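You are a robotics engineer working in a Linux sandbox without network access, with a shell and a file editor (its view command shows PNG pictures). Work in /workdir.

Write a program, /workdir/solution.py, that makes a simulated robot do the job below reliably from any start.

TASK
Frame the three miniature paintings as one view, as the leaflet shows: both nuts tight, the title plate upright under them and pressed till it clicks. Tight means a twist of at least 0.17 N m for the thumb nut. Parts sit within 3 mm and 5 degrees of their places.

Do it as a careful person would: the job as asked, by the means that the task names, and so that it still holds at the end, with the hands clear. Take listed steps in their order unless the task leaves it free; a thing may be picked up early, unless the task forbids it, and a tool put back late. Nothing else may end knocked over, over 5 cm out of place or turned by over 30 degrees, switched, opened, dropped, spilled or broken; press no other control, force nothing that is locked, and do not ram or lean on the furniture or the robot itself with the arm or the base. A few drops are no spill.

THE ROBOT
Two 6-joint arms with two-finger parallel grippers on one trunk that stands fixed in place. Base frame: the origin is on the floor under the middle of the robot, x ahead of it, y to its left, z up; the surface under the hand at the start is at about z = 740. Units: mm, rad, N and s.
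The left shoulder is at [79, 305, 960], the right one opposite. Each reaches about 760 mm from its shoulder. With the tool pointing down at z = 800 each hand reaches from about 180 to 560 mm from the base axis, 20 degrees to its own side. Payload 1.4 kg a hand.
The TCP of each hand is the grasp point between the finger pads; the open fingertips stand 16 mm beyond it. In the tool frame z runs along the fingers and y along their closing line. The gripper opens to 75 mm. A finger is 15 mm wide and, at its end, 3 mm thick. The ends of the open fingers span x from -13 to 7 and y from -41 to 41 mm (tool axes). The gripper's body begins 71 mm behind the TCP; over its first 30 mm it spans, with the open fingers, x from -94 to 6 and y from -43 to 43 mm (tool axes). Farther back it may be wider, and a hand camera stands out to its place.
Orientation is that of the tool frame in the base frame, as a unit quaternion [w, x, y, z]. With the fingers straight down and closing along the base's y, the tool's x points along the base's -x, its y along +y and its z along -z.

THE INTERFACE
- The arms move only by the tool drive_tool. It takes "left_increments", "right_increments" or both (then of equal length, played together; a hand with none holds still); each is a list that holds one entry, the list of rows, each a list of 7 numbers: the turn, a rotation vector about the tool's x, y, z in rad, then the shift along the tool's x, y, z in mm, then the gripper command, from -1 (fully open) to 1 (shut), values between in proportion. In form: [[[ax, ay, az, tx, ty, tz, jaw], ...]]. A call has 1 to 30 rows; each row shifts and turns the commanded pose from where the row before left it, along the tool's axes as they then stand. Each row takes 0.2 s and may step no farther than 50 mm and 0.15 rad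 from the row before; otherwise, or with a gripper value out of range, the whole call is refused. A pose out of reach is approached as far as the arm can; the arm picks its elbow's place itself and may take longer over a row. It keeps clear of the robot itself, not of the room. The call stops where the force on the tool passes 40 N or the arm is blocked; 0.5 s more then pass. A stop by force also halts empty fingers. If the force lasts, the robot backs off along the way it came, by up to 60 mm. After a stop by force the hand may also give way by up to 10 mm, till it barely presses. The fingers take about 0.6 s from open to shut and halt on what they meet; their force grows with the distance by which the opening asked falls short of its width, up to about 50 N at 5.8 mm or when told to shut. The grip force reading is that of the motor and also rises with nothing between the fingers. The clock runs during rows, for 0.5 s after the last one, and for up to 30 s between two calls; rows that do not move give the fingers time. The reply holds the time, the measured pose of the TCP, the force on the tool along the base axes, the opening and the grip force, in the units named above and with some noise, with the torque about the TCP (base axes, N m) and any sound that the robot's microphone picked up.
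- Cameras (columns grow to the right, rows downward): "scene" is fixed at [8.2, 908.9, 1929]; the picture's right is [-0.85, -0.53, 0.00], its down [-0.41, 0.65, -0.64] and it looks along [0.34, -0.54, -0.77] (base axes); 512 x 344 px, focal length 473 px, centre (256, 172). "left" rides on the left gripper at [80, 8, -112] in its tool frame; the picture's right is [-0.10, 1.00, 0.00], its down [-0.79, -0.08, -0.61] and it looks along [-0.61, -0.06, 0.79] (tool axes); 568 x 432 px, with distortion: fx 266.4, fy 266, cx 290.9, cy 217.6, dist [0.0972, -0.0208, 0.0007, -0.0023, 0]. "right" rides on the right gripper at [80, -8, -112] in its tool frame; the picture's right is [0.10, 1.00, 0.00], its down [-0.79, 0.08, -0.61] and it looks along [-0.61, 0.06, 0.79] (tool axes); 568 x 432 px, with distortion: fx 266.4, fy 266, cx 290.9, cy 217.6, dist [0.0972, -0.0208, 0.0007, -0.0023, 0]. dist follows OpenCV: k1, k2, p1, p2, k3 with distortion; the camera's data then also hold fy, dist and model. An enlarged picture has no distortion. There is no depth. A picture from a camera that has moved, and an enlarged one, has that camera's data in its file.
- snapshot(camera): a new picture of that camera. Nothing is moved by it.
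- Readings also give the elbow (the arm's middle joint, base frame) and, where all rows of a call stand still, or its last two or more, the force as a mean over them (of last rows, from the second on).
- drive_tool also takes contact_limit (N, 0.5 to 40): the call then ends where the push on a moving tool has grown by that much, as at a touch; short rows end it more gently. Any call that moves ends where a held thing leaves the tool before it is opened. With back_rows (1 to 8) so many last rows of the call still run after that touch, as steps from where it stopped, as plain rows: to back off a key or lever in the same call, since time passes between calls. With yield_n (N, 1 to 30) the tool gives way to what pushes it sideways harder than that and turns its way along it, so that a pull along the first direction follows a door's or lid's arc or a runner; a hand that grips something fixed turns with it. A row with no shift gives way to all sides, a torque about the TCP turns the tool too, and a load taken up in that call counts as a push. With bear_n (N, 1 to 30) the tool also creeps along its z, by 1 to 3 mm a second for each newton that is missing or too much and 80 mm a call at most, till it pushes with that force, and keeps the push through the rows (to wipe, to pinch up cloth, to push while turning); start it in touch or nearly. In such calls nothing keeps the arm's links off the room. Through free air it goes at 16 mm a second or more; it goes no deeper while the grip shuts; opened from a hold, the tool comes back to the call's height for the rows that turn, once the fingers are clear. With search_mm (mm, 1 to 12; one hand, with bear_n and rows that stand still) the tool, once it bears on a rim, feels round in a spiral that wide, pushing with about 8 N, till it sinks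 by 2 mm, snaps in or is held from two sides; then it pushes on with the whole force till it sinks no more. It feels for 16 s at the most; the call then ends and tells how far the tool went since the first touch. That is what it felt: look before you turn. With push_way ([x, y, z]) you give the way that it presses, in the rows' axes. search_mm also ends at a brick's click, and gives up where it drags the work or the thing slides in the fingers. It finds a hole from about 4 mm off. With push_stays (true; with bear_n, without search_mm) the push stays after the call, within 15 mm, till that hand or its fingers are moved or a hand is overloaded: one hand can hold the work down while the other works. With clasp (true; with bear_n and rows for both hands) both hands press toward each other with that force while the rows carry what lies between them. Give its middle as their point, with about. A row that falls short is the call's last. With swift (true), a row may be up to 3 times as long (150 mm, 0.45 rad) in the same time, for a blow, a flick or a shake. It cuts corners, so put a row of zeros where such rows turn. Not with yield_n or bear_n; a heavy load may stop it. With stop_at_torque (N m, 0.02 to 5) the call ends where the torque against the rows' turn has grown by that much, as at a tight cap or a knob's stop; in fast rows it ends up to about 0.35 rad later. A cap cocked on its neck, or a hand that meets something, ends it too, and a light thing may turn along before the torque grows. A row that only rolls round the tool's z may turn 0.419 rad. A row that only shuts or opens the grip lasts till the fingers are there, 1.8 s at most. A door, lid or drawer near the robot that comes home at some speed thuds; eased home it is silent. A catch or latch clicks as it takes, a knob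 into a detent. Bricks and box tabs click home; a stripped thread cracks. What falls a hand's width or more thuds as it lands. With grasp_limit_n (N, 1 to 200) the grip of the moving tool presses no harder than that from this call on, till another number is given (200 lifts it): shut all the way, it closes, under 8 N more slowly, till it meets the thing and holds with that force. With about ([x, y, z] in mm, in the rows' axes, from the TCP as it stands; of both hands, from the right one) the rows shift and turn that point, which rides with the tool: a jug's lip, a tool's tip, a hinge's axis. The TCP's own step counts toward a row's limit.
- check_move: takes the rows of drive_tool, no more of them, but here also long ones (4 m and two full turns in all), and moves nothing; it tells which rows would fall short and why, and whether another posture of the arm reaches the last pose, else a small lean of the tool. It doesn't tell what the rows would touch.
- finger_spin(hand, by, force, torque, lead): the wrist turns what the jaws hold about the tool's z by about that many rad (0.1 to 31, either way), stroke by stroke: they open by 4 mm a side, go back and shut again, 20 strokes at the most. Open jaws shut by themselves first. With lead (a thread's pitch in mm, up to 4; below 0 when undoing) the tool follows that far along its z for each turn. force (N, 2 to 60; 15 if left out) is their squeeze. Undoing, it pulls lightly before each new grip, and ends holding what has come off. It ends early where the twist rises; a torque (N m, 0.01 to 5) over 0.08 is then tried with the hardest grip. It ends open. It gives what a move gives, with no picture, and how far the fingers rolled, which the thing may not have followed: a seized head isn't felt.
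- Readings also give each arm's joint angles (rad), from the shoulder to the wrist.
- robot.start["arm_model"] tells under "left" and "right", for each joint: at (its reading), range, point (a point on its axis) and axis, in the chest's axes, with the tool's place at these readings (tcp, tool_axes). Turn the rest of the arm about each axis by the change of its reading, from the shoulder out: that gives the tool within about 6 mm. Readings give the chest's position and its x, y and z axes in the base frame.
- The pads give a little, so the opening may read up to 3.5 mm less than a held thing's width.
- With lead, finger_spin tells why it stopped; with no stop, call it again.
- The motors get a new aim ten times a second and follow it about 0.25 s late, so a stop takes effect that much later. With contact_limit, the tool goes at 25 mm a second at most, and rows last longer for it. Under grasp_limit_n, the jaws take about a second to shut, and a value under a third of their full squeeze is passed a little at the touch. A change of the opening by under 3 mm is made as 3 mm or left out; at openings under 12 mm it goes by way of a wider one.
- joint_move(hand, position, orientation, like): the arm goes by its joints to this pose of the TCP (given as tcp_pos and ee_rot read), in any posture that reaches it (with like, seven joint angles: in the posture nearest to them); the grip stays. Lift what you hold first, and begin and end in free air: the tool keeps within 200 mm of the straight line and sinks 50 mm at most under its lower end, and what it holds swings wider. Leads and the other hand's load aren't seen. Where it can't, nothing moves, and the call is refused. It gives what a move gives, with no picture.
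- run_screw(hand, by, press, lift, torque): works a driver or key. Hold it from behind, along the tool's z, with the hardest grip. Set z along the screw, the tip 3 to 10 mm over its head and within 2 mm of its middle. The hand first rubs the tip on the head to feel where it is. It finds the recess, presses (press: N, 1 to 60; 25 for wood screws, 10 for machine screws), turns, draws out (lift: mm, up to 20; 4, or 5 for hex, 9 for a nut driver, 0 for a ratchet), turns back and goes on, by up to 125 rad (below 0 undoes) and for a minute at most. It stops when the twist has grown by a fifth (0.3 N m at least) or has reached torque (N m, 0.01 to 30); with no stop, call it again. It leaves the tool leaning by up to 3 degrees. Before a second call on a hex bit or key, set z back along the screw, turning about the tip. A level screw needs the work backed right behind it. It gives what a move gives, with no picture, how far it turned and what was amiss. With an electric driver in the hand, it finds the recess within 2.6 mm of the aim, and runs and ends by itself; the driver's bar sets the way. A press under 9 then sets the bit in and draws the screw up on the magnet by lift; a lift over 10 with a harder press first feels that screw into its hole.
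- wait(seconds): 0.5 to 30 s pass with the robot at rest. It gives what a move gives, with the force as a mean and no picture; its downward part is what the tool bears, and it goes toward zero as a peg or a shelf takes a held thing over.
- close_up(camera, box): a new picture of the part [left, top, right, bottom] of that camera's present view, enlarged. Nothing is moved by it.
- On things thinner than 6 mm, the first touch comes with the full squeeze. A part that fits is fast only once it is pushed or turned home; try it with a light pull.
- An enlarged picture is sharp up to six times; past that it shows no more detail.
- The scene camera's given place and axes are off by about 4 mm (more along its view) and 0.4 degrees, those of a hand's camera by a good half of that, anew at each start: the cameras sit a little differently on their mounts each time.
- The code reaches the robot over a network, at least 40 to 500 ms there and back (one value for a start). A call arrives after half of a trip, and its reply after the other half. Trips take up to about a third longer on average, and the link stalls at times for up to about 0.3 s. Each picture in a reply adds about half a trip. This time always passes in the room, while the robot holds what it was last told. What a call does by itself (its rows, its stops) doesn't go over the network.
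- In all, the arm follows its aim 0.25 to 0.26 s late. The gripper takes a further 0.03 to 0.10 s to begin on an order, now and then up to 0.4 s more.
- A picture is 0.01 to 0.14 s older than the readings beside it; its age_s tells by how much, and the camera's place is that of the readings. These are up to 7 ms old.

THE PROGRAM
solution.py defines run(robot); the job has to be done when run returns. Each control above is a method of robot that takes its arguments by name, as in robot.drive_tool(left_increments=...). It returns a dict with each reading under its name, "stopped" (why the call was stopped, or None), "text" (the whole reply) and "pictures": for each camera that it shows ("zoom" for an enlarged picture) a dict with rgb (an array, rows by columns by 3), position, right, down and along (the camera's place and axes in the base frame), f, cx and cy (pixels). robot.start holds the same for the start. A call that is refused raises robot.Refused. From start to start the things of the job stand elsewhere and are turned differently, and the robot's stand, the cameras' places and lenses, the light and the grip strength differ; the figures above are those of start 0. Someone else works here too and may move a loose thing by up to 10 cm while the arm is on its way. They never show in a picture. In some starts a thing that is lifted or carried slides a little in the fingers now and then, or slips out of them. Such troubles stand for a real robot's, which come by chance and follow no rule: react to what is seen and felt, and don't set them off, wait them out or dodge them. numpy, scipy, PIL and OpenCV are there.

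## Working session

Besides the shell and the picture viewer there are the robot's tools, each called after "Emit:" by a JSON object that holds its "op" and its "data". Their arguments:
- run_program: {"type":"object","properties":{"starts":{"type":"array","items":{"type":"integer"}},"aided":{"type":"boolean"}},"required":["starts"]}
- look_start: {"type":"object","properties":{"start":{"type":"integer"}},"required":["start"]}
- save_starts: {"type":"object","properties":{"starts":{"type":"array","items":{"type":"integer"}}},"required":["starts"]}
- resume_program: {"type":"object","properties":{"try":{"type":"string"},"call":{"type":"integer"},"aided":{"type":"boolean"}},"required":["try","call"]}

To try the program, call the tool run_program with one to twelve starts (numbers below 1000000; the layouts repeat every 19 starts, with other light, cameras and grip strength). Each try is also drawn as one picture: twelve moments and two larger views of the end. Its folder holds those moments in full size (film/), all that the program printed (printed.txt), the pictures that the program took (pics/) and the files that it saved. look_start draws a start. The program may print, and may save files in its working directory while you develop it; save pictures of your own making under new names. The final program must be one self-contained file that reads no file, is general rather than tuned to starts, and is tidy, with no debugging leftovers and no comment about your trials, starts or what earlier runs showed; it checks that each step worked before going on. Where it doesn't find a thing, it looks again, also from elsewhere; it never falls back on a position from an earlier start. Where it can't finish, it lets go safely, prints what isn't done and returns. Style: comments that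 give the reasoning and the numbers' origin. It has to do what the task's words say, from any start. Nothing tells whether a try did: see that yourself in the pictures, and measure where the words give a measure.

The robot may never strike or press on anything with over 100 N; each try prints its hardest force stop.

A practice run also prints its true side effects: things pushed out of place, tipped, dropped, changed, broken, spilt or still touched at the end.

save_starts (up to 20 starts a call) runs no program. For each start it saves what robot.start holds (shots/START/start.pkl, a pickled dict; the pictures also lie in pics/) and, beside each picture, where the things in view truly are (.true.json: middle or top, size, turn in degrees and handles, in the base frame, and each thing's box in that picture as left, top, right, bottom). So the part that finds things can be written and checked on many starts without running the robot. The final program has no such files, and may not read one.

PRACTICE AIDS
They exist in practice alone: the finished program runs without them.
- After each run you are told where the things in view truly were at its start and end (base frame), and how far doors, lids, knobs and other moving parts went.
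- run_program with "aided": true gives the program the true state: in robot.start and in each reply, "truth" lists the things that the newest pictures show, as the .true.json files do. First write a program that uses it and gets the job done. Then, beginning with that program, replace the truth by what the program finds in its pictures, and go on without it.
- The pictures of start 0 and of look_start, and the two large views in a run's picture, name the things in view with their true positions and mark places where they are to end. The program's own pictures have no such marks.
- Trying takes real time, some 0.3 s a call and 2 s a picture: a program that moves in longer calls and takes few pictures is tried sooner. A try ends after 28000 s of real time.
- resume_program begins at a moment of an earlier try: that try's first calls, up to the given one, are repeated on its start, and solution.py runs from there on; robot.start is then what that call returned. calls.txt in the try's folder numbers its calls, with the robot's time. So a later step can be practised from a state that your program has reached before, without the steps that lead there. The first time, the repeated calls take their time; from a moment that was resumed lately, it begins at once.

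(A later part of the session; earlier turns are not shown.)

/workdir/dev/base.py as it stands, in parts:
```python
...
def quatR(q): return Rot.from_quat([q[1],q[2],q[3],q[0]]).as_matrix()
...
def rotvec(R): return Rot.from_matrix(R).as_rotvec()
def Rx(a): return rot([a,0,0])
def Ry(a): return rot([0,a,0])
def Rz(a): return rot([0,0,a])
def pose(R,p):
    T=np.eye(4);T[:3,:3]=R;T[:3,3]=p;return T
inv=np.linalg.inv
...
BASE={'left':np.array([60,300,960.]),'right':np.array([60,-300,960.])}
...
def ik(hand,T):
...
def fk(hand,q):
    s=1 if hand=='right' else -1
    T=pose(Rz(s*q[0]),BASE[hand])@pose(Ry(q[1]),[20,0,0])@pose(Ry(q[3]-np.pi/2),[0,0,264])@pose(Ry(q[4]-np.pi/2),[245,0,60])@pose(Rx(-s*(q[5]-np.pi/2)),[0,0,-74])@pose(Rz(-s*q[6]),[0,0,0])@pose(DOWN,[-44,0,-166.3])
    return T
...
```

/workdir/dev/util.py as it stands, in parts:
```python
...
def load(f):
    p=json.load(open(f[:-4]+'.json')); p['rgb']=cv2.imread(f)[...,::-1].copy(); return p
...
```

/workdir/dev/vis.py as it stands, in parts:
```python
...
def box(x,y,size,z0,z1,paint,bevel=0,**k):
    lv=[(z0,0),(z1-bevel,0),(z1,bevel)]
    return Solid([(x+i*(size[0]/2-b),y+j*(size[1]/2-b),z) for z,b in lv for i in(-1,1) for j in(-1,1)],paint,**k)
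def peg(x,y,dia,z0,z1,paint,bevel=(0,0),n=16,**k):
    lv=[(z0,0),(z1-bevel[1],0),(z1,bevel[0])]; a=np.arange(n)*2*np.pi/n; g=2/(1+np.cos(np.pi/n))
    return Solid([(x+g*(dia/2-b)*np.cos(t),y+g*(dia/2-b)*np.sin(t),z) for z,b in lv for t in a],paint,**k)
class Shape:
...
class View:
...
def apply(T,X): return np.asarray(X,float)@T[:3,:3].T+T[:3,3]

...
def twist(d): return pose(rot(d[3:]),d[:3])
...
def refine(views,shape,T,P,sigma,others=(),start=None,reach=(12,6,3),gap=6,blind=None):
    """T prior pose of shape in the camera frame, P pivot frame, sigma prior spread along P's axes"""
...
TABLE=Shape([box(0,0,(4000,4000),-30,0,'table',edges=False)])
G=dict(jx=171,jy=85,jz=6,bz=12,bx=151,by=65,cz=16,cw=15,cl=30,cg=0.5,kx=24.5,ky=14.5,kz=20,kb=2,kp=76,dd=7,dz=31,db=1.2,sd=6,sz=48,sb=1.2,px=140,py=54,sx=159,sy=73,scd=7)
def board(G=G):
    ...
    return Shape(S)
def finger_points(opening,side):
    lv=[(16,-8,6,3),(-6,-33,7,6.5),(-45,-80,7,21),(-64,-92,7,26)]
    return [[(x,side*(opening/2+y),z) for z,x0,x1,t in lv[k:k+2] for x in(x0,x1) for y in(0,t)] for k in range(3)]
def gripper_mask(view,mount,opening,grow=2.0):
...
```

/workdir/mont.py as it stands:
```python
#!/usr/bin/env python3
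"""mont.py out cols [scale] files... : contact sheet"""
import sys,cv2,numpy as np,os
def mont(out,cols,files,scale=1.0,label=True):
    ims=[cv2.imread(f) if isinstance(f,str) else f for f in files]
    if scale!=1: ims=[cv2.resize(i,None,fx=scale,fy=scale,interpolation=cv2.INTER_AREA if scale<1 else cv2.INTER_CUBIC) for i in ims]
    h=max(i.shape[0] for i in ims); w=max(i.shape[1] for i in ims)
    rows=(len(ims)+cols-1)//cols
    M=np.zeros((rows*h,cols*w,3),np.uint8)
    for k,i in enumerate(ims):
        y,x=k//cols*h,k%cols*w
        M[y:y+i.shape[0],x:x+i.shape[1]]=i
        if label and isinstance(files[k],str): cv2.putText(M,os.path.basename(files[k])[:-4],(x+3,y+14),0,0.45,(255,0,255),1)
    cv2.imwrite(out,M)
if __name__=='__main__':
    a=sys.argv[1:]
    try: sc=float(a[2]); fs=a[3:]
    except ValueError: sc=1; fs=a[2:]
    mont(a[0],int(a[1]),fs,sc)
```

View /workdir/v/a.png

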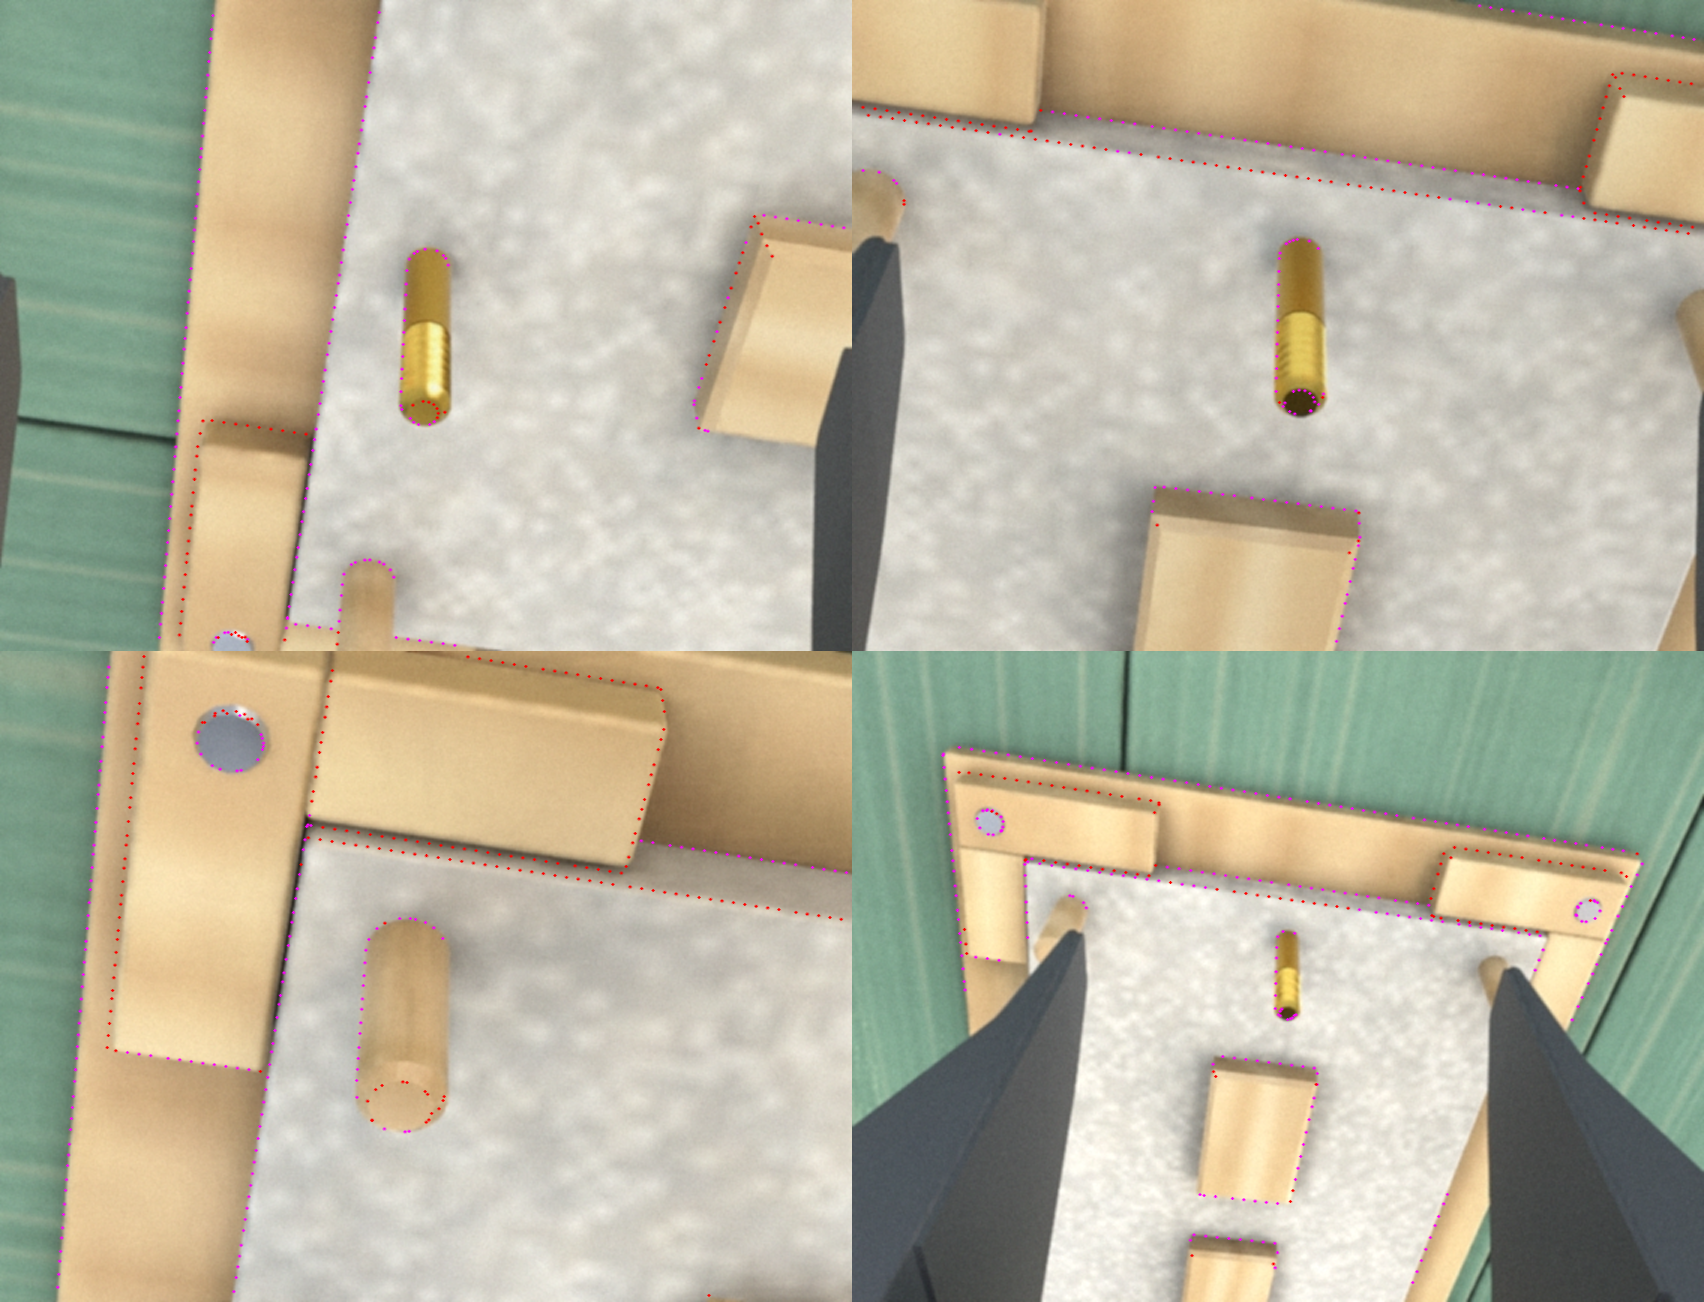

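```bash
cd /workdir; python3 - <<'E'
import re
s=open('dev/vis.py').read()
a=s.index('G=dict(jx'); b=s.index('def finger_points')
s=s[:a]+'''def board():
    S=[box(0,0,(341.7,169.9),0,5.7,'wood',.5),box(0,0,(302,130),5.7,14,'board')]
    S+=[box(k*76,0,(49.2,29.2),14,22.3,'wood',1.5) for k in(-1,0,1)]
    for i in(-1,1):
        S.append(peg(i*140,0,5.4,14,47.3,'brass',(1,2)))
        for j in(-1,1):
            S+=[peg(i*140,j*54,7.6,14,37,'wood',(1.1,2.5)),box(i*159.3,j*58.2,(15.6,46),5.7,12.3,'wood',.5),
                box(i*136.3,j*73.3,(30,15.6),5.7,12.3,'wood',.5),peg(i*159,j*73,6,12.3,12.8,'steel')]
    return Shape(S)
'''+s[b:]
open('dev/vis.py','w').write(s)
E
python3 /tmp/t.py > /tmp/o.txt; cat > /tmp/t3.py <<'E'
import sys; sys.path.insert(0,'/workdir/dev')
from vis import *
from scipy.optimize import least_squares
J=[0,1,3,4,5,6]
def frames(hand,q):
    s=1 if hand=='right' else -1
    Ts=[pose(Rz(s*q[0]),BASE[hand]),pose(Ry(q[1]),[20,0,0]),pose(Ry(q[3]-np.pi/2),[0,0,264]),pose(Ry(q[4]-np.pi/2),[245,0,60]),pose(Rx(-s*(q[5]-np.pi/2)),[0,0,-74]),pose(Rz(-s*q[6]),[0,0,0])]
    ax=[[0,0,s],[0,1,0],[0,1,0],[0,1,0],[-s,0,0],[0,0,-s]]
    out=[];T=np.eye(4)
    for M,a in zip(Ts,ax): T=T@M; out.append((T,T[:3,:3]@a))
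    return out
def grav(hand,q):
    f=frames(hand,q); com=[(1,[0,0,132],1.47),(2,[122,0,55],.98),(3,[0,0,-55],.47),(4,[0,0,-30],.4),(5,[-10,0,-80],.8)]
    tau=np.zeros(6)
    for l,c,m in com:
        p=apply(f[l][0],c)
        for j in range(l+1): tau[j]+=np.cross(p-f[j][0][:3,3],[0,0,-9.81e-3*m])@f[j][1]
    return tau
for run in('007_start2','007_start6','007_start7'):
  F,res=pickle.load(open(f'/tmp/{run}.pkl','rb'))
  for h in BASE:
    R=[r for r in res if r[0]==h]
    print(run,h)
    for _,last,ps,T,sc,mount in R:
        tool_=pose(quatR(last[h+'_ee_rot']),last[h+'_tcp_pos']); true=F@inv(T)@inv(mount)
        q=ik(h,tool_)[0]; qt,r=ik(h,true)
        if run=='007_start2': print('  ',q[J],(qt-q)[J]/D,grav(h,q),'%.2f'%sc)
    def resid(x,model):
        out=[]
        for _,last,ps,T,sc,mount in R:
            tool_=pose(quatR(last[h+'_ee_rot']),last[h+'_tcp_pos']); q=ik(h,tool_)[0]; qq=q.copy()
            qq[J]+=x[:6]*D
            if 'g' in model: qq[J]+=x[6:12]*D*grav(h,q)
            if 's' in model: qq[J]+=x[18:24]*D*(q[J]-[0,.8,1.2,1,1.57,0])
            if 'b' in model: base=pose(np.eye(3),BASE[h])@twist(x[24:30]*[1,1,1,D,D,D])@pose(np.eye(3),-BASE[h])
            else: base=np.eye(4)
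            pred=base@fk(h,qq)@twist(x[12:18]*[1,1,1,D,D,D]); true=F@inv(T)@inv(mount)
            out+=[*(true[:3,3]-pred[:3,3]),*(rotvec(true[:3,:3]@pred[:3,:3].T)/D*3)]
        return np.concatenate([out,x/np.array([3]*6+[1]*6+[2,2,2,.3,.3,.3]+[1]*6+[3,3,3,.5,.5,.5])])
    for model in('','g','gs','gb'):
        s=least_squares(resid,np.zeros(30),args=(model,),loss='soft_l1'); e=s.fun[:-30].reshape(-1,6)
        print('  ',model.ljust(3),'rms',np.sqrt((e**2).mean(0))/[1,1,1,3,3,3],'off',s.x[:6],'c',s.x[6:12],'mount',s.x[12:18] )
E
python3 /tmp/t3.py | cut -c1-220
```

```text
007_start2 left
   [ 0.66  0.3   1.95  0.31  1.71 -1.  ] [ 1.9  -2.9   3.15 -3.4   3.57 -0.6 ] [ 0.    8.56  5.99  0.99 -0.14  0.04] 0.39
   [ 0.92  0.78  1.16  0.74  1.93 -0.76] [ 2.07 -2.29  3.17 -3.23  3.77 -0.4 ] [ 0.   12.3   6.14  0.75 -0.28  0.04] 0.38
   [0.42 0.97 0.99 0.95 1.39 1.5 ] [ 2.08 -4.16  6.57 -5.85  3.6   0.05] [ 0.   13.01  5.77  0.4   0.21 -0.02] 0.43
   [0.67 1.07 0.73 0.85 1.22 1.36] [ 2.15 -4.94  8.91 -7.35  3.92 -0.31] [ 0.   13.91  6.22  0.83  0.29 -0.04] 0.54
   [ 0.37  0.75  1.37  0.52  1.21 -0.21] [ 1.19 -3.58  5.61 -5.05  3.23 -0.79] [ 0.   11.99  6.03  0.82  0.22 -0.02] 0.52
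   [0.79 0.83 0.98 0.87 1.63 1.12] [ 2.68 -3.11  5.04 -4.72  4.06  0.04] [ 0.   12.68  6.21  0.81  0.02 -0.03] 0.47
   [0.65 0.68 1.5  0.34 1.5  0.54] [ 2.18 -2.74  4.15 -4.15  3.99 -0.22] [ 0.   11.66  6.17  1.04  0.08 -0.03] 0.49
   [0.6  0.71 1.43 0.4  1.47 1.58] [ 2.51 -2.55  3.35 -3.59  4.14  0.11] [ 0.   11.94  6.23  1.05  0.13 -0.04] 0.42
   [ 0.82  1.12  0.56  1.    1.59 -1.27] [ 1.43 -3.72  6.19 -5.02  3.39 -0.78] [ 0.   14.04  6.13  0.81 -0.08  0.03] 0.38
   [0.64 0.78 1.49 0.25 1.62 1.41] [ 1.64 -1.57  1.47 -1.42  1.92  0.23] [ 0.   12.2   6.03  1.08  0.03 -0.04] 0.37
   [0.99 0.75 1.18 0.96 2.14 1.5 ] [ 2.99 -0.87  1.52 -2.28  3.84  0.93] [ 0.   11.81  5.84  0.46 -0.33 -0.02] 0.56
   [ 0.74  0.51  1.72  0.43  1.69 -1.21] [ 1.94 -2.6   3.31 -3.91  3.64 -0.6 ] [ 0.   10.14  5.84  0.82 -0.14  0.04] 0.28
   [0.54 0.54 1.74 0.34 1.68 1.21] [ 0.55  0.37  3.98 -9.26  2.53 -2.7 ] [ 0.   10.33  5.86  0.92 -0.   -0.03] 0.38
   [ 0.75  1.06  0.64  1.14  1.78 -0.6 ] [ 1.6  -5.18  9.14 -6.87  3.03 -0.49] [ 0.   13.48  5.82  0.48 -0.19  0.03] 0.61
       rms [4.78 2.36 4.34 0.32 0.77 0.33] off [ 1.87 -0.61  2.06 -4.17  3.48 -0.47] c [ 0. -0. -0. -0.  0. -0.] mount [ 3.7   0.56 -9.5   0.06 -0.07 -0.01]
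   g   rms [4.59 2.29 4.5  0.33 0.79 0.32] off [ 1.9  -1.47  1.33 -3.43  3.52 -0.45] c [-0.    0.04  0.18 -1.05  0.28 -0.02] mount [ 3.66  0.57 -8.39  0.05 -0.   -0.01]
   gs  rms [4.2  1.9  4.4  0.32 0.76 0.34] off [ 1.32 -0.6   2.76 -4.18  3.53 -0.45] c [-0.   -0.08  0.04 -0.17 -0.06  0.  ] mount [ 3.92  0.75 -5.12  0.04  0.02 -0.01]
   gb  rms [4.35 1.64 4.45 0.26 0.74 0.3 ] off [ 0.88 -0.21  0.01 -3.    2.71 -1.09] c [ 0.    0.02  0.02  0.2   0.74 -0.1 ] mount [ 3.95  0.6  -2.    0.05  0.05 -0.  ]
007_start2 right
   [0.24 0.54 1.66 0.49 1.13 0.05] [ 0.89  0.44 -0.11 -0.24  1.36 -3.32] [ 0.   10.32  5.79  0.7   0.29 -0.03] 0.53
   [ 0.49  0.79  1.12  0.97  1.57 -1.25] [ 0.62  0.96 -0.58 -0.26  1.1  -3.39] [ 0.   12.09  5.84  0.45 -0.07  0.02] 0.57
   [ 0.44  0.06  2.14  0.34  1.35 -1.16] [ 1.02  0.57  0.18 -0.82  1.53 -3.43] [0.   6.65 6.09 1.02 0.07 0.03] 0.55
   [0.58 0.46 1.95 0.26 1.86 1.85] [ 0.41  0.65 -0.11 -0.21  0.84 -3.56] [ 0.    9.37  5.46  0.87 -0.12 -0.04] 0.52
   [0.21 0.86 1.06 1.09 1.81 1.04] [ 0.28  0.25  0.28 -0.42  0.33 -3.48] [ 0.   12.23  5.6   0.21 -0.11  0.  ] 0.56
   [ 0.34  0.84  1.11  0.93  1.14 -1.15] [ 0.6   0.61 -0.21 -0.56  1.37 -3.18] [ 0.   12.36  5.81  0.44  0.24  0.01] 0.59
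   [0.6  0.4  1.77 0.58 1.81 0.06] [ 0.58  0.9  -0.37 -0.09  1.14 -3.53] [ 0.    9.17  5.8   0.64 -0.16  0.02] 0.50
   [ 0.39  0.    2.29  0.22  1.38 -1.51] [ 1.1   0.88 -0.09 -0.83  1.48 -3.2 ] [0.   6.01 5.99 1.1  0.05 0.05] 0.54
   [ 0.21  0.35  2.    0.2   1.36 -0.82] [ 0.75  0.29  0.22 -0.67  1.33 -3.33] [0.   8.75 5.75 1.   0.08 0.02] 0.52
   [ 0.36  0.56  1.62  0.69  1.46 -1.09] [ 0.69  0.52  0.18 -0.93  1.2  -3.23] [ 0.   10.25  5.62  0.49  0.01  0.02] 0.57
   [-0.02  0.62  1.61  0.49  1.11  0.17] [ 0.62  0.    0.47 -0.64  1.14 -3.14] [ 0.   10.76  5.68  0.65  0.31 -0.04] 0.53
   [ 0.71  0.93  1.13  0.87  1.86 -1.28] [ 0.6   1.07 -0.55 -0.4   1.35 -3.59] [ 0.   12.68  5.63  0.35 -0.28  0.02] 0.59
   [0.08 0.16 2.09 0.39 1.38 1.33] [ 0.58  0.33  0.4  -0.69  0.58 -3.43] [ 0.    7.25  5.82  0.85  0.19 -0.04] 0.54
   [0.3  0.91 1.01 1.19 2.04 1.54] [ 0.43  0.28  0.24 -0.39  0.45 -3.24] [ 0.   12.37  5.44  0.05 -0.27 -0.  ] 0.58
       rms [0.63 0.76 0.84 0.24 0.13 0.18] off [ 0.57  0.22  0.24 -0.51  0.82 -3.45] c [-0.  0. -0.  0.  0. -0.] mount [-0.04 -0.64  1.39  0.15  0.27 -0.01]
   g   rms [0.58 0.77 0.83 0.24 0.14 0.17] off [ 0.57  0.09 -0.12 -0.51  0.81 -3.46] c [ 0.    0.01  0.06  0.14  0.09 -0.26] mount [ 0.   -0.71  1.74  0.16  0.27 -0.01]
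   gs  rms [0.54 0.77 0.83 0.24 0.14 0.17] off [ 0.61  0.23 -0.28 -0.45  0.81 -3.44] c [ 0.    0.    0.08 -0.02 -0.03 -0.08] mount [-0.17 -0.74  1.48  0.15  0.25 -0.01]
   gb  rms [0.36 0.56 0.27 0.12 0.09 0.12] off [ 0.14  0.62 -0.17 -0.67  0.33 -3.65] c [ 0.    0.    0.11  0.06  0.31 -0.24] mount [-0.1  -0.68  1.02  0.13  0.22 -0.01]
007_start6 left
       rms [3.02 2.95 2.28 0.4  0.43 0.29] off [ 0.32 -1.57  4.13 -5.21 -0.76  1.39] c [ 0. -0.  0.  0. -0.  0.] mount [-0.14 -0.36 -5.75 -0.08 -0.06 -0.01]
   g   rms [1.74 2.58 1.05 0.63 0.68 0.26] off [ 0.29 -4.01  1.7  -4.72 -0.9   1.41] c [ 0.    0.17  0.51 -0.99  0.97  0.01] mount [-0.95 -0.52 -4.1  -0.03  0.02 -0.  ]
   gs  rms [1.36 1.28 1.28 0.41 0.46 0.29] off [-0.54 -5.46  5.91 -4.99 -0.79  1.35] c [-0.    0.23 -0.14 -0.15  0.05 -0.01] mount [-0.82 -0.92  0.26 -0.07 -0.    0.  ]
   gb  rms [0.34 0.37 0.39 0.14 0.12 0.1 ] off [-0.49  0.4   0.36 -3.14 -1.55  0.93] c [ 0.    0.03 -0.07  0.34  0.56 -0.01] mount [-0.4  -0.64 -0.08 -0.09  0.06  0.  ]
007_start6 right
       rms [0.67 0.41 0.94 0.19 0.16 0.13] off [-0.33 -0.35  1.17 -1.2  -0.67 -1.82] c [-0. -0.  0. -0. -0.  0.] mount [-2.19  1.17 -0.67 -0.09  0.23 -0.03]
   g   rms [0.52 0.5  0.65 0.16 0.13 0.11] off [-0.33 -1.13 -0.41 -1.15 -0.69 -1.83] c [-0.    0.06  0.28  0.11  0.23  0.09] mount [-2.14  1.08  0.13 -0.05  0.21 -0.03]
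   gs  rms [0.31 0.35 0.65 0.15 0.11 0.1 ] off [-0.49 -1.25 -0.01 -1.21 -0.69 -1.82] c [ 0.    0.06  0.23  0.38 -0.02  0.07] mount [-2.1   1.09  0.92 -0.01  0.22 -0.03]
   gb  rms [0.34 0.41 0.26 0.11 0.07 0.09] off [-0.23 -0.21  0.06 -0.91 -0.93 -1.66] c [0.   0.03 0.09 0.33 0.37 0.04] mount [-2.26  1.09  0.51 -0.02  0.26 -0.03]
007_start7 left
       rms [6.13 2.93 4.45 0.68 0.65 0.41] off [ 0.99 -1.04  4.29 -6.22  0.15  2.5 ] c [-0.  0. -0.  0. -0.  0.] mount [  1.81   0.07 -10.71   0.2   -0.05  -0.02]
   g   rms [5.68 2.54 4.78 0.74 0.72 0.4 ] off [ 0.94 -2.35  2.21 -5.    0.03  2.53] c [-0.    0.11  0.35 -1.64  0.01  0.24] mount [  1.87  -0.34 -11.2    0.2   -0.05  -0.01]
   gs  rms [5.31 2.1  4.82 0.55 0.7  0.47] off [-0.38 -2.43  4.56 -5.55 -0.01  2.64] c [-0.    0.05  0.05 -0.43 -0.08  0.1 ] mount [ 2.54 -0.15 -6.4   0.25 -0.07 -0.02]
   gb  rms [5.21 2.24 4.68 0.55 0.69 0.39] off [ 0.02  0.49 -0.64 -3.95 -0.41  1.76] c [-0.    0.04  0.1  -0.13 -0.17  0.11] mount [ 2.28 -1.09 -4.42  0.15  0.    0.  ]
007_start7 right
       rms [3.   2.26 1.68 0.2  0.36 0.15] off [-0.91  2.01 -2.91  4.04 -0.87  1.35] c [-0. -0. -0.  0.  0. -0.] mount [-1.03  0.22  5.41  0.07  0.1   0.01]
   g   rms [1.63 2.29 0.75 0.28 0.6  0.14] off [-0.97  3.48 -2.78  3.69 -0.83  1.27] c [ 0.   -0.14 -0.03  0.59 -0.57 -0.08] mount [-1.62  0.38  4.95  0.05  0.09  0.01]
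   gs  rms [1.06 1.52 0.82 0.24 0.48 0.44] off [-0.74  2.99 -4.96  3.46 -0.82  1.48] c [-0.   -0.05  0.33 -0.42 -0.3  -0.15] mount [-2.16  0.31  0.99  0.1   0.04  0.01]
   gb  rms [0.34 0.91 0.5  0.14 0.22 0.11] off [-0.12  0.49  0.09  2.33 -0.87  2.11] c [ 0.   -0.01  0.13 -0.09  0.19 -0.01] mount [-1.73 -0.21  0.95  0.09  0.01  0.02]
```

```bash
cd /workdir; python3 - <<'E'
s=open('/tmp/t3.py').read()
open('/tmp/t3lib.py','w').write(s[:s.index("for run in(")])
E
cat > /tmp/t4.py <<'E'
import sys; sys.path.insert(0,'/workdir/dev'); sys.path.insert(0,'/tmp')
from t3lib import *
B=board()
for run in('007_start2','007_start6','007_start7'):
  F,res=pickle.load(open(f'/tmp/{run}.pkl','rb'))
  for h in BASE:
    R=[list(r) for r in res if r[0]==h]
    def pred(x,last):
        tool_=pose(quatR(last[h+'_ee_rot']),last[h+'_tcp_pos']); q=ik(h,tool_)[0]; qq=q.copy()
        qq[J]+=x[:6]*D+x[6:12]*D*grav(h,q)
        base=pose(np.eye(3),BASE[h])@twist(x[18:24]*[1,1,1,D,D,D])@pose(np.eye(3),-BASE[h])
        return base@fk(h,qq)@twist(x[12:18]*[1,1,1,D,D,D])
    def resid(x,sig):
        out=[]
        for _,last,ps,T,sc,mount in R:
            p=pred(x,last); true=F@inv(T)@inv(mount)
            out+=[*(true[:3,3]-p[:3,3]),*(rotvec(true[:3,:3]@p[:3,:3].T)/D*3)]
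        return np.concatenate([np.array(out)*2,x/sig])
    full=np.array([3]*6+[.5]*6+[2,2,2,.3,.3,.3]+[15,15,15,2,2,2])
    for it in range(2):
        s=least_squares(resid,np.zeros(24),args=(full,),loss='cauchy' if it else 'soft_l1')
        for r in R:
            _,last,ps,T,sc,mount=r
            V=[View(p) for p in ps]; masks={id(v):gripper_mask(v,mount,last[h+'_opening']) for v in V}
            T=inv(pred(s.x,last)@mount)@F
            f=refine(V,B,T,T,[5,5,5,.03,.03,.03],[(TABLE,T)],reach=(10,6,4,3),blind=lambda v:masks[id(v)]); r[3]=f['T']; r[4]=f['score']
    print(run,h,'min score %.2f'%min(r[4] for r in R))
    nob=full.copy(); nob[21:]=1e-3; nog=nob.copy(); nog[6:12]=1e-3
    for name,sig in(('full',full),('norot',nob),('nograv',nog)):
        s=least_squares(resid,np.zeros(24),args=(sig,),loss='soft_l1'); e=s.fun[:-24].reshape(-1,6)/2
        print(' ',name,np.sqrt((e**2).mean(0))/[1,1,1,3,3,3],'off',s.x[:6],'c',s.x[7:11],'m',s.x[12:15],'b',s.x[18:])
    pickle.dump((F,R),open(f'/tmp/{run}_{h}.pkl','wb'))
E
python3 /tmp/t4.py | cut -c1-220
```

```text
007_start2 left min score 0.58
  full [0.57 0.52 0.43 0.1  0.12 0.09] off [ 0.4  -0.25 -0.07 -3.11  2.7  -1.45] c [0.04 0.03 0.35 0.9 ] m [ 4.64  0.84 -2.42] b [-13.35  -4.45  -0.1   -0.04  -0.69  -0.18]
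  norot [0.63 0.48 0.57 0.15 0.12 0.12] off [ 0.49 -0.5  -0.96 -3.19  2.96 -1.74] c [0.04 0.17 0.19 0.52] m [ 4.59  0.59 -2.78] b [-14.4   -4.99   1.17   0.    -0.    -0.  ]
  nograv [0.67 0.49 0.61 0.18 0.14 0.14] off [ 0.58  0.4  -0.01 -3.38  2.99 -1.65] c [0. 0. 0. 0.] m [ 4.48  0.6  -3.69] b [-14.26  -3.97   3.33   0.    -0.    -0.  ]
007_start2 right min score 0.51
  full [0.38 0.56 0.28 0.09 0.1  0.12] off [ 0.07  1.28 -0.55 -0.91  0.28 -3.69] c [-0.01  0.19  0.03  0.57] m [-0.11 -0.7   1.47] b [-0.78  3.12  2.1  -0.2  -0.94  0.03]
  norot [0.38 0.61 0.75 0.18 0.12 0.15] off [ 0.02  0.23 -0.2  -0.81  0.69 -3.94] c [0.   0.12 0.13 0.1 ] m [-0.1  -0.39  1.47] b [-0.95  4.05  1.37 -0.   -0.    0.  ]
  nograv [0.4  0.58 0.75 0.18 0.14 0.16] off [ 0.02  0.19  0.6  -0.78  0.69 -3.93] c [-0.  0.  0.  0.] m [-0.22 -0.3   0.92] b [-0.45  4.19  0.85 -0.   -0.    0.  ]
007_start6 left min score 0.59
  full [0.34 0.42 0.48 0.08 0.12 0.08] off [-0.34  1.01  0.2  -3.23 -1.54  0.95] c [ 0.02 -0.07  0.37  0.67] m [-0.38 -0.63  0.19] b [-14.82   2.14   0.35   0.05  -1.13   0.15]
  norot [0.58 0.46 0.98 0.14 0.14 0.18] off [-0.78  0.14 -3.8  -3.04 -1.06  0.46] c [ 0.04  0.62 -0.02  0.02] m [-0.22 -0.91 -0.8 ] b [-16.08  -0.56   0.97   0.    -0.     0.  ]
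  nograv [0.63 0.58 1.59 0.2  0.2  0.19] off [-0.66  0.26 -0.16 -2.86 -1.09  0.53] c [ 0.  0.  0. -0.] m [-0.11 -0.92 -2.51] b [-14.27  -0.5   -2.15   0.    -0.     0.  ]
007_start6 right min score 0.60
  full [0.33 0.47 0.23 0.07 0.08 0.09] off [-0.13 -0.2   0.27 -0.7  -0.96 -1.62] c [0.04 0.03 0.43 0.55] m [-2.31  1.04  0.66] b [-0.96 -1.81 -2.21 -0.05 -0.74 -0.06]
  norot [0.34 0.38 0.67 0.16 0.09 0.12] off [-0.27 -0.85 -1.2  -0.7  -0.67 -1.77] c [0.05 0.29 0.29 0.14] m [-2.17  1.01  0.64] b [-1.32 -1.11 -1.6  -0.   -0.   -0.  ]
  nograv [0.49 0.33 0.78 0.2  0.16 0.13] off [-0.19 -0.04  0.92 -1.32 -0.66 -1.68] c [ 0.  0.  0. -0.] m [-2.12  1.22  0.16] b [-0.98 -1.79  1.83 -0.   -0.   -0.  ]
007_start7 left min score 0.39
  full [0.75 0.68 0.76 0.17 0.24 0.16] off [-0.08  2.01 -2.31 -4.1  -0.84  2.03] c [-0.03  0.26 -0.15  0.32] m [ 1.98 -0.69 -2.08] b [-20.04   5.5    4.27   0.43  -0.66   0.04]
  norot [0.79 0.86 1.04 0.18 0.23 0.19] off [-0.47  1.79 -3.69 -4.11 -0.45  1.38] c [-0.04  0.56 -0.4   0.35] m [ 2.22 -1.27 -2.23] b [-21.4    2.83   4.26   0.    -0.     0.  ]
  nograv [0.82 0.87 1.23 0.2  0.23 0.19] off [-0.48  0.94 -0.7  -3.68 -0.45  1.37] c [0. 0. 0. 0.] m [ 2.17 -1.2  -3.59] b [-20.63   2.05  -0.68   0.    -0.     0.  ]
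007_start7 right min score 0.45
  full [0.38 0.92 0.48 0.14 0.25 0.11] off [-0.05  0.1   0.31  2.7  -0.88  2.15] c [0.02 0.08 0.   0.34] m [-1.68 -0.24  0.47] b [13.89 -4.09 -3.94 -0.03 -0.49 -0.02]
  norot [0.38 0.92 0.6  0.17 0.24 0.11] off [-0.06 -0.38  0.24  2.67 -0.79  2.16] c [ 0.02  0.11 -0.11 -0.05] m [-1.71 -0.2   0.05] b [14.19 -4.09 -3.81 -0.   -0.   -0.  ]
  nograv [0.43 0.91 0.58 0.17 0.26 0.11] off [-0.07 -0.1   0.72  2.66 -0.8   2.15] c [ 0.  0. -0. -0.] m [-1.68 -0.22  0.47] b [13.75 -4.11 -3.23 -0.   -0.   -0.  ]
```

```bash
cd /workdir; cat > /tmp/t5.py <<'E'
import sys; sys.path.insert(0,'/workdir/dev'); sys.path.insert(0,'/tmp')
from t3lib import *
for run in('007_start2','007_start6','007_start7'):
  st,_=pickle.load(open(f'runs/{run}/log.pkl','rb'))
  for h in BASE:
    F,R=pickle.load(open(f'/tmp/{run}_{h}.pkl','rb'))
    def pred(x,last,link):
        tool_=pose(quatR(last[h+'_ee_rot']),last[h+'_tcp_pos']); q=ik(h,tool_)[0]; qq=q.copy()
        qq[J]+=x[:6]*D+x[6:12]*D*grav(h,q)
        base=pose(np.eye(3),BASE[h])@twist(x[18:24]*[0,0,0,D,D,D])@pose(np.eye(3),-BASE[h])
        T=base@fk(h,qq)@twist(x[12:18]*[1,1,1,D,D,D])
        T[:3,3]+=x[18:21] if link<0 else frames(h,qq)[link][0][:3,:3]@x[18:21]
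        return T
    def resid(x,sig,link):
        out=[]
        for _,last,ps,T,sc,mount in R:
            p=pred(x,last,link); true=F@inv(T)@inv(mount)
            out+=[*(true[:3,3]-p[:3,3]),*(rotvec(true[:3,:3]@p[:3,:3].T)/D*3)]
        return np.concatenate([np.array(out)*2,x/sig])
    full=np.array([.3,.5,.5,3,3,3]+[.5]*6+[2,2,2,.3,.3,.3]+[15,15,15,.2,1,.2])
    cs=[]
    for link in(0,1,2,3,-1):
        s=least_squares(resid,np.zeros(24),args=(full,link),loss='soft_l1'); cs.append(s.cost)
    t0=pose(quatR(st[h+'_ee_rot']),st[h+'_tcp_pos']); x=s.x.copy(); x[12:18]=0
    print(run,h,np.array(cs),'start err',pred(x,st,-1)[:3,3]-t0[:3,3],'off',s.x[:6],'c',s.x[7:11],'b',s.x[18:])
E
python3 /tmp/t5.py | cut -c1-250
```

```text
007_start2 left [57.91 62.89 64.46 62.61 28.8 ] start err [ 0.1  -3.54  0.32] off [ 0.4  -0.13 -0.06 -3.16  2.67 -1.49] c [0.04 0.02 0.36 0.85] b [-13.87  -4.6    0.43  -0.02  -0.66  -0.13]
007_start2 right [26.64 27.1  28.13 26.08 21.52] start err [ 0.33 -0.16 -1.2 ] off [ 0.06  0.7  -0.1  -0.71  0.31 -3.72] c [0.01 0.11 0.13 0.55] b [-0.3   3.42  0.47 -0.21 -0.8   0.03]
007_start6 left [ 85.   108.89 105.86 101.64  20.73] start err [-2.9  -6.94 -1.06] off [-0.37  0.68  0.08 -3.1  -1.52  0.94] c [ 0.04 -0.05  0.37  0.64] b [-14.61   1.86  -0.66   0.07  -1.05   0.12]
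007_start6 right [17.45 17.88 18.35 18.34 15.09] start err [-0.64 -0.95 -1.38] off [-0.13 -0.08  0.06 -0.75 -0.95 -1.61] c [0.04 0.07 0.39 0.56] b [-1.05 -1.92 -1.73 -0.03 -0.76 -0.05]
007_start7 left [ 92.55  99.29 114.31 102.58  52.62] start err [-4.83 -8.71 -3.6 ] off [-0.13  0.69 -0.44 -3.61 -0.85  1.96] c [ 0.03 -0.03  0.06  0.51] b [-18.91   3.78  -1.67   0.27  -0.78   0.06]
007_start7 right [ 91.36  99.04 109.57 100.04  38.7 ] start err [-0.52 -4.41 -2.81] off [-0.05  0.06  0.13  2.72 -0.87  2.16] c [ 0.02  0.11 -0.01  0.3 ] b [13.89 -4.13 -3.98 -0.02 -0.46 -0.02]
```

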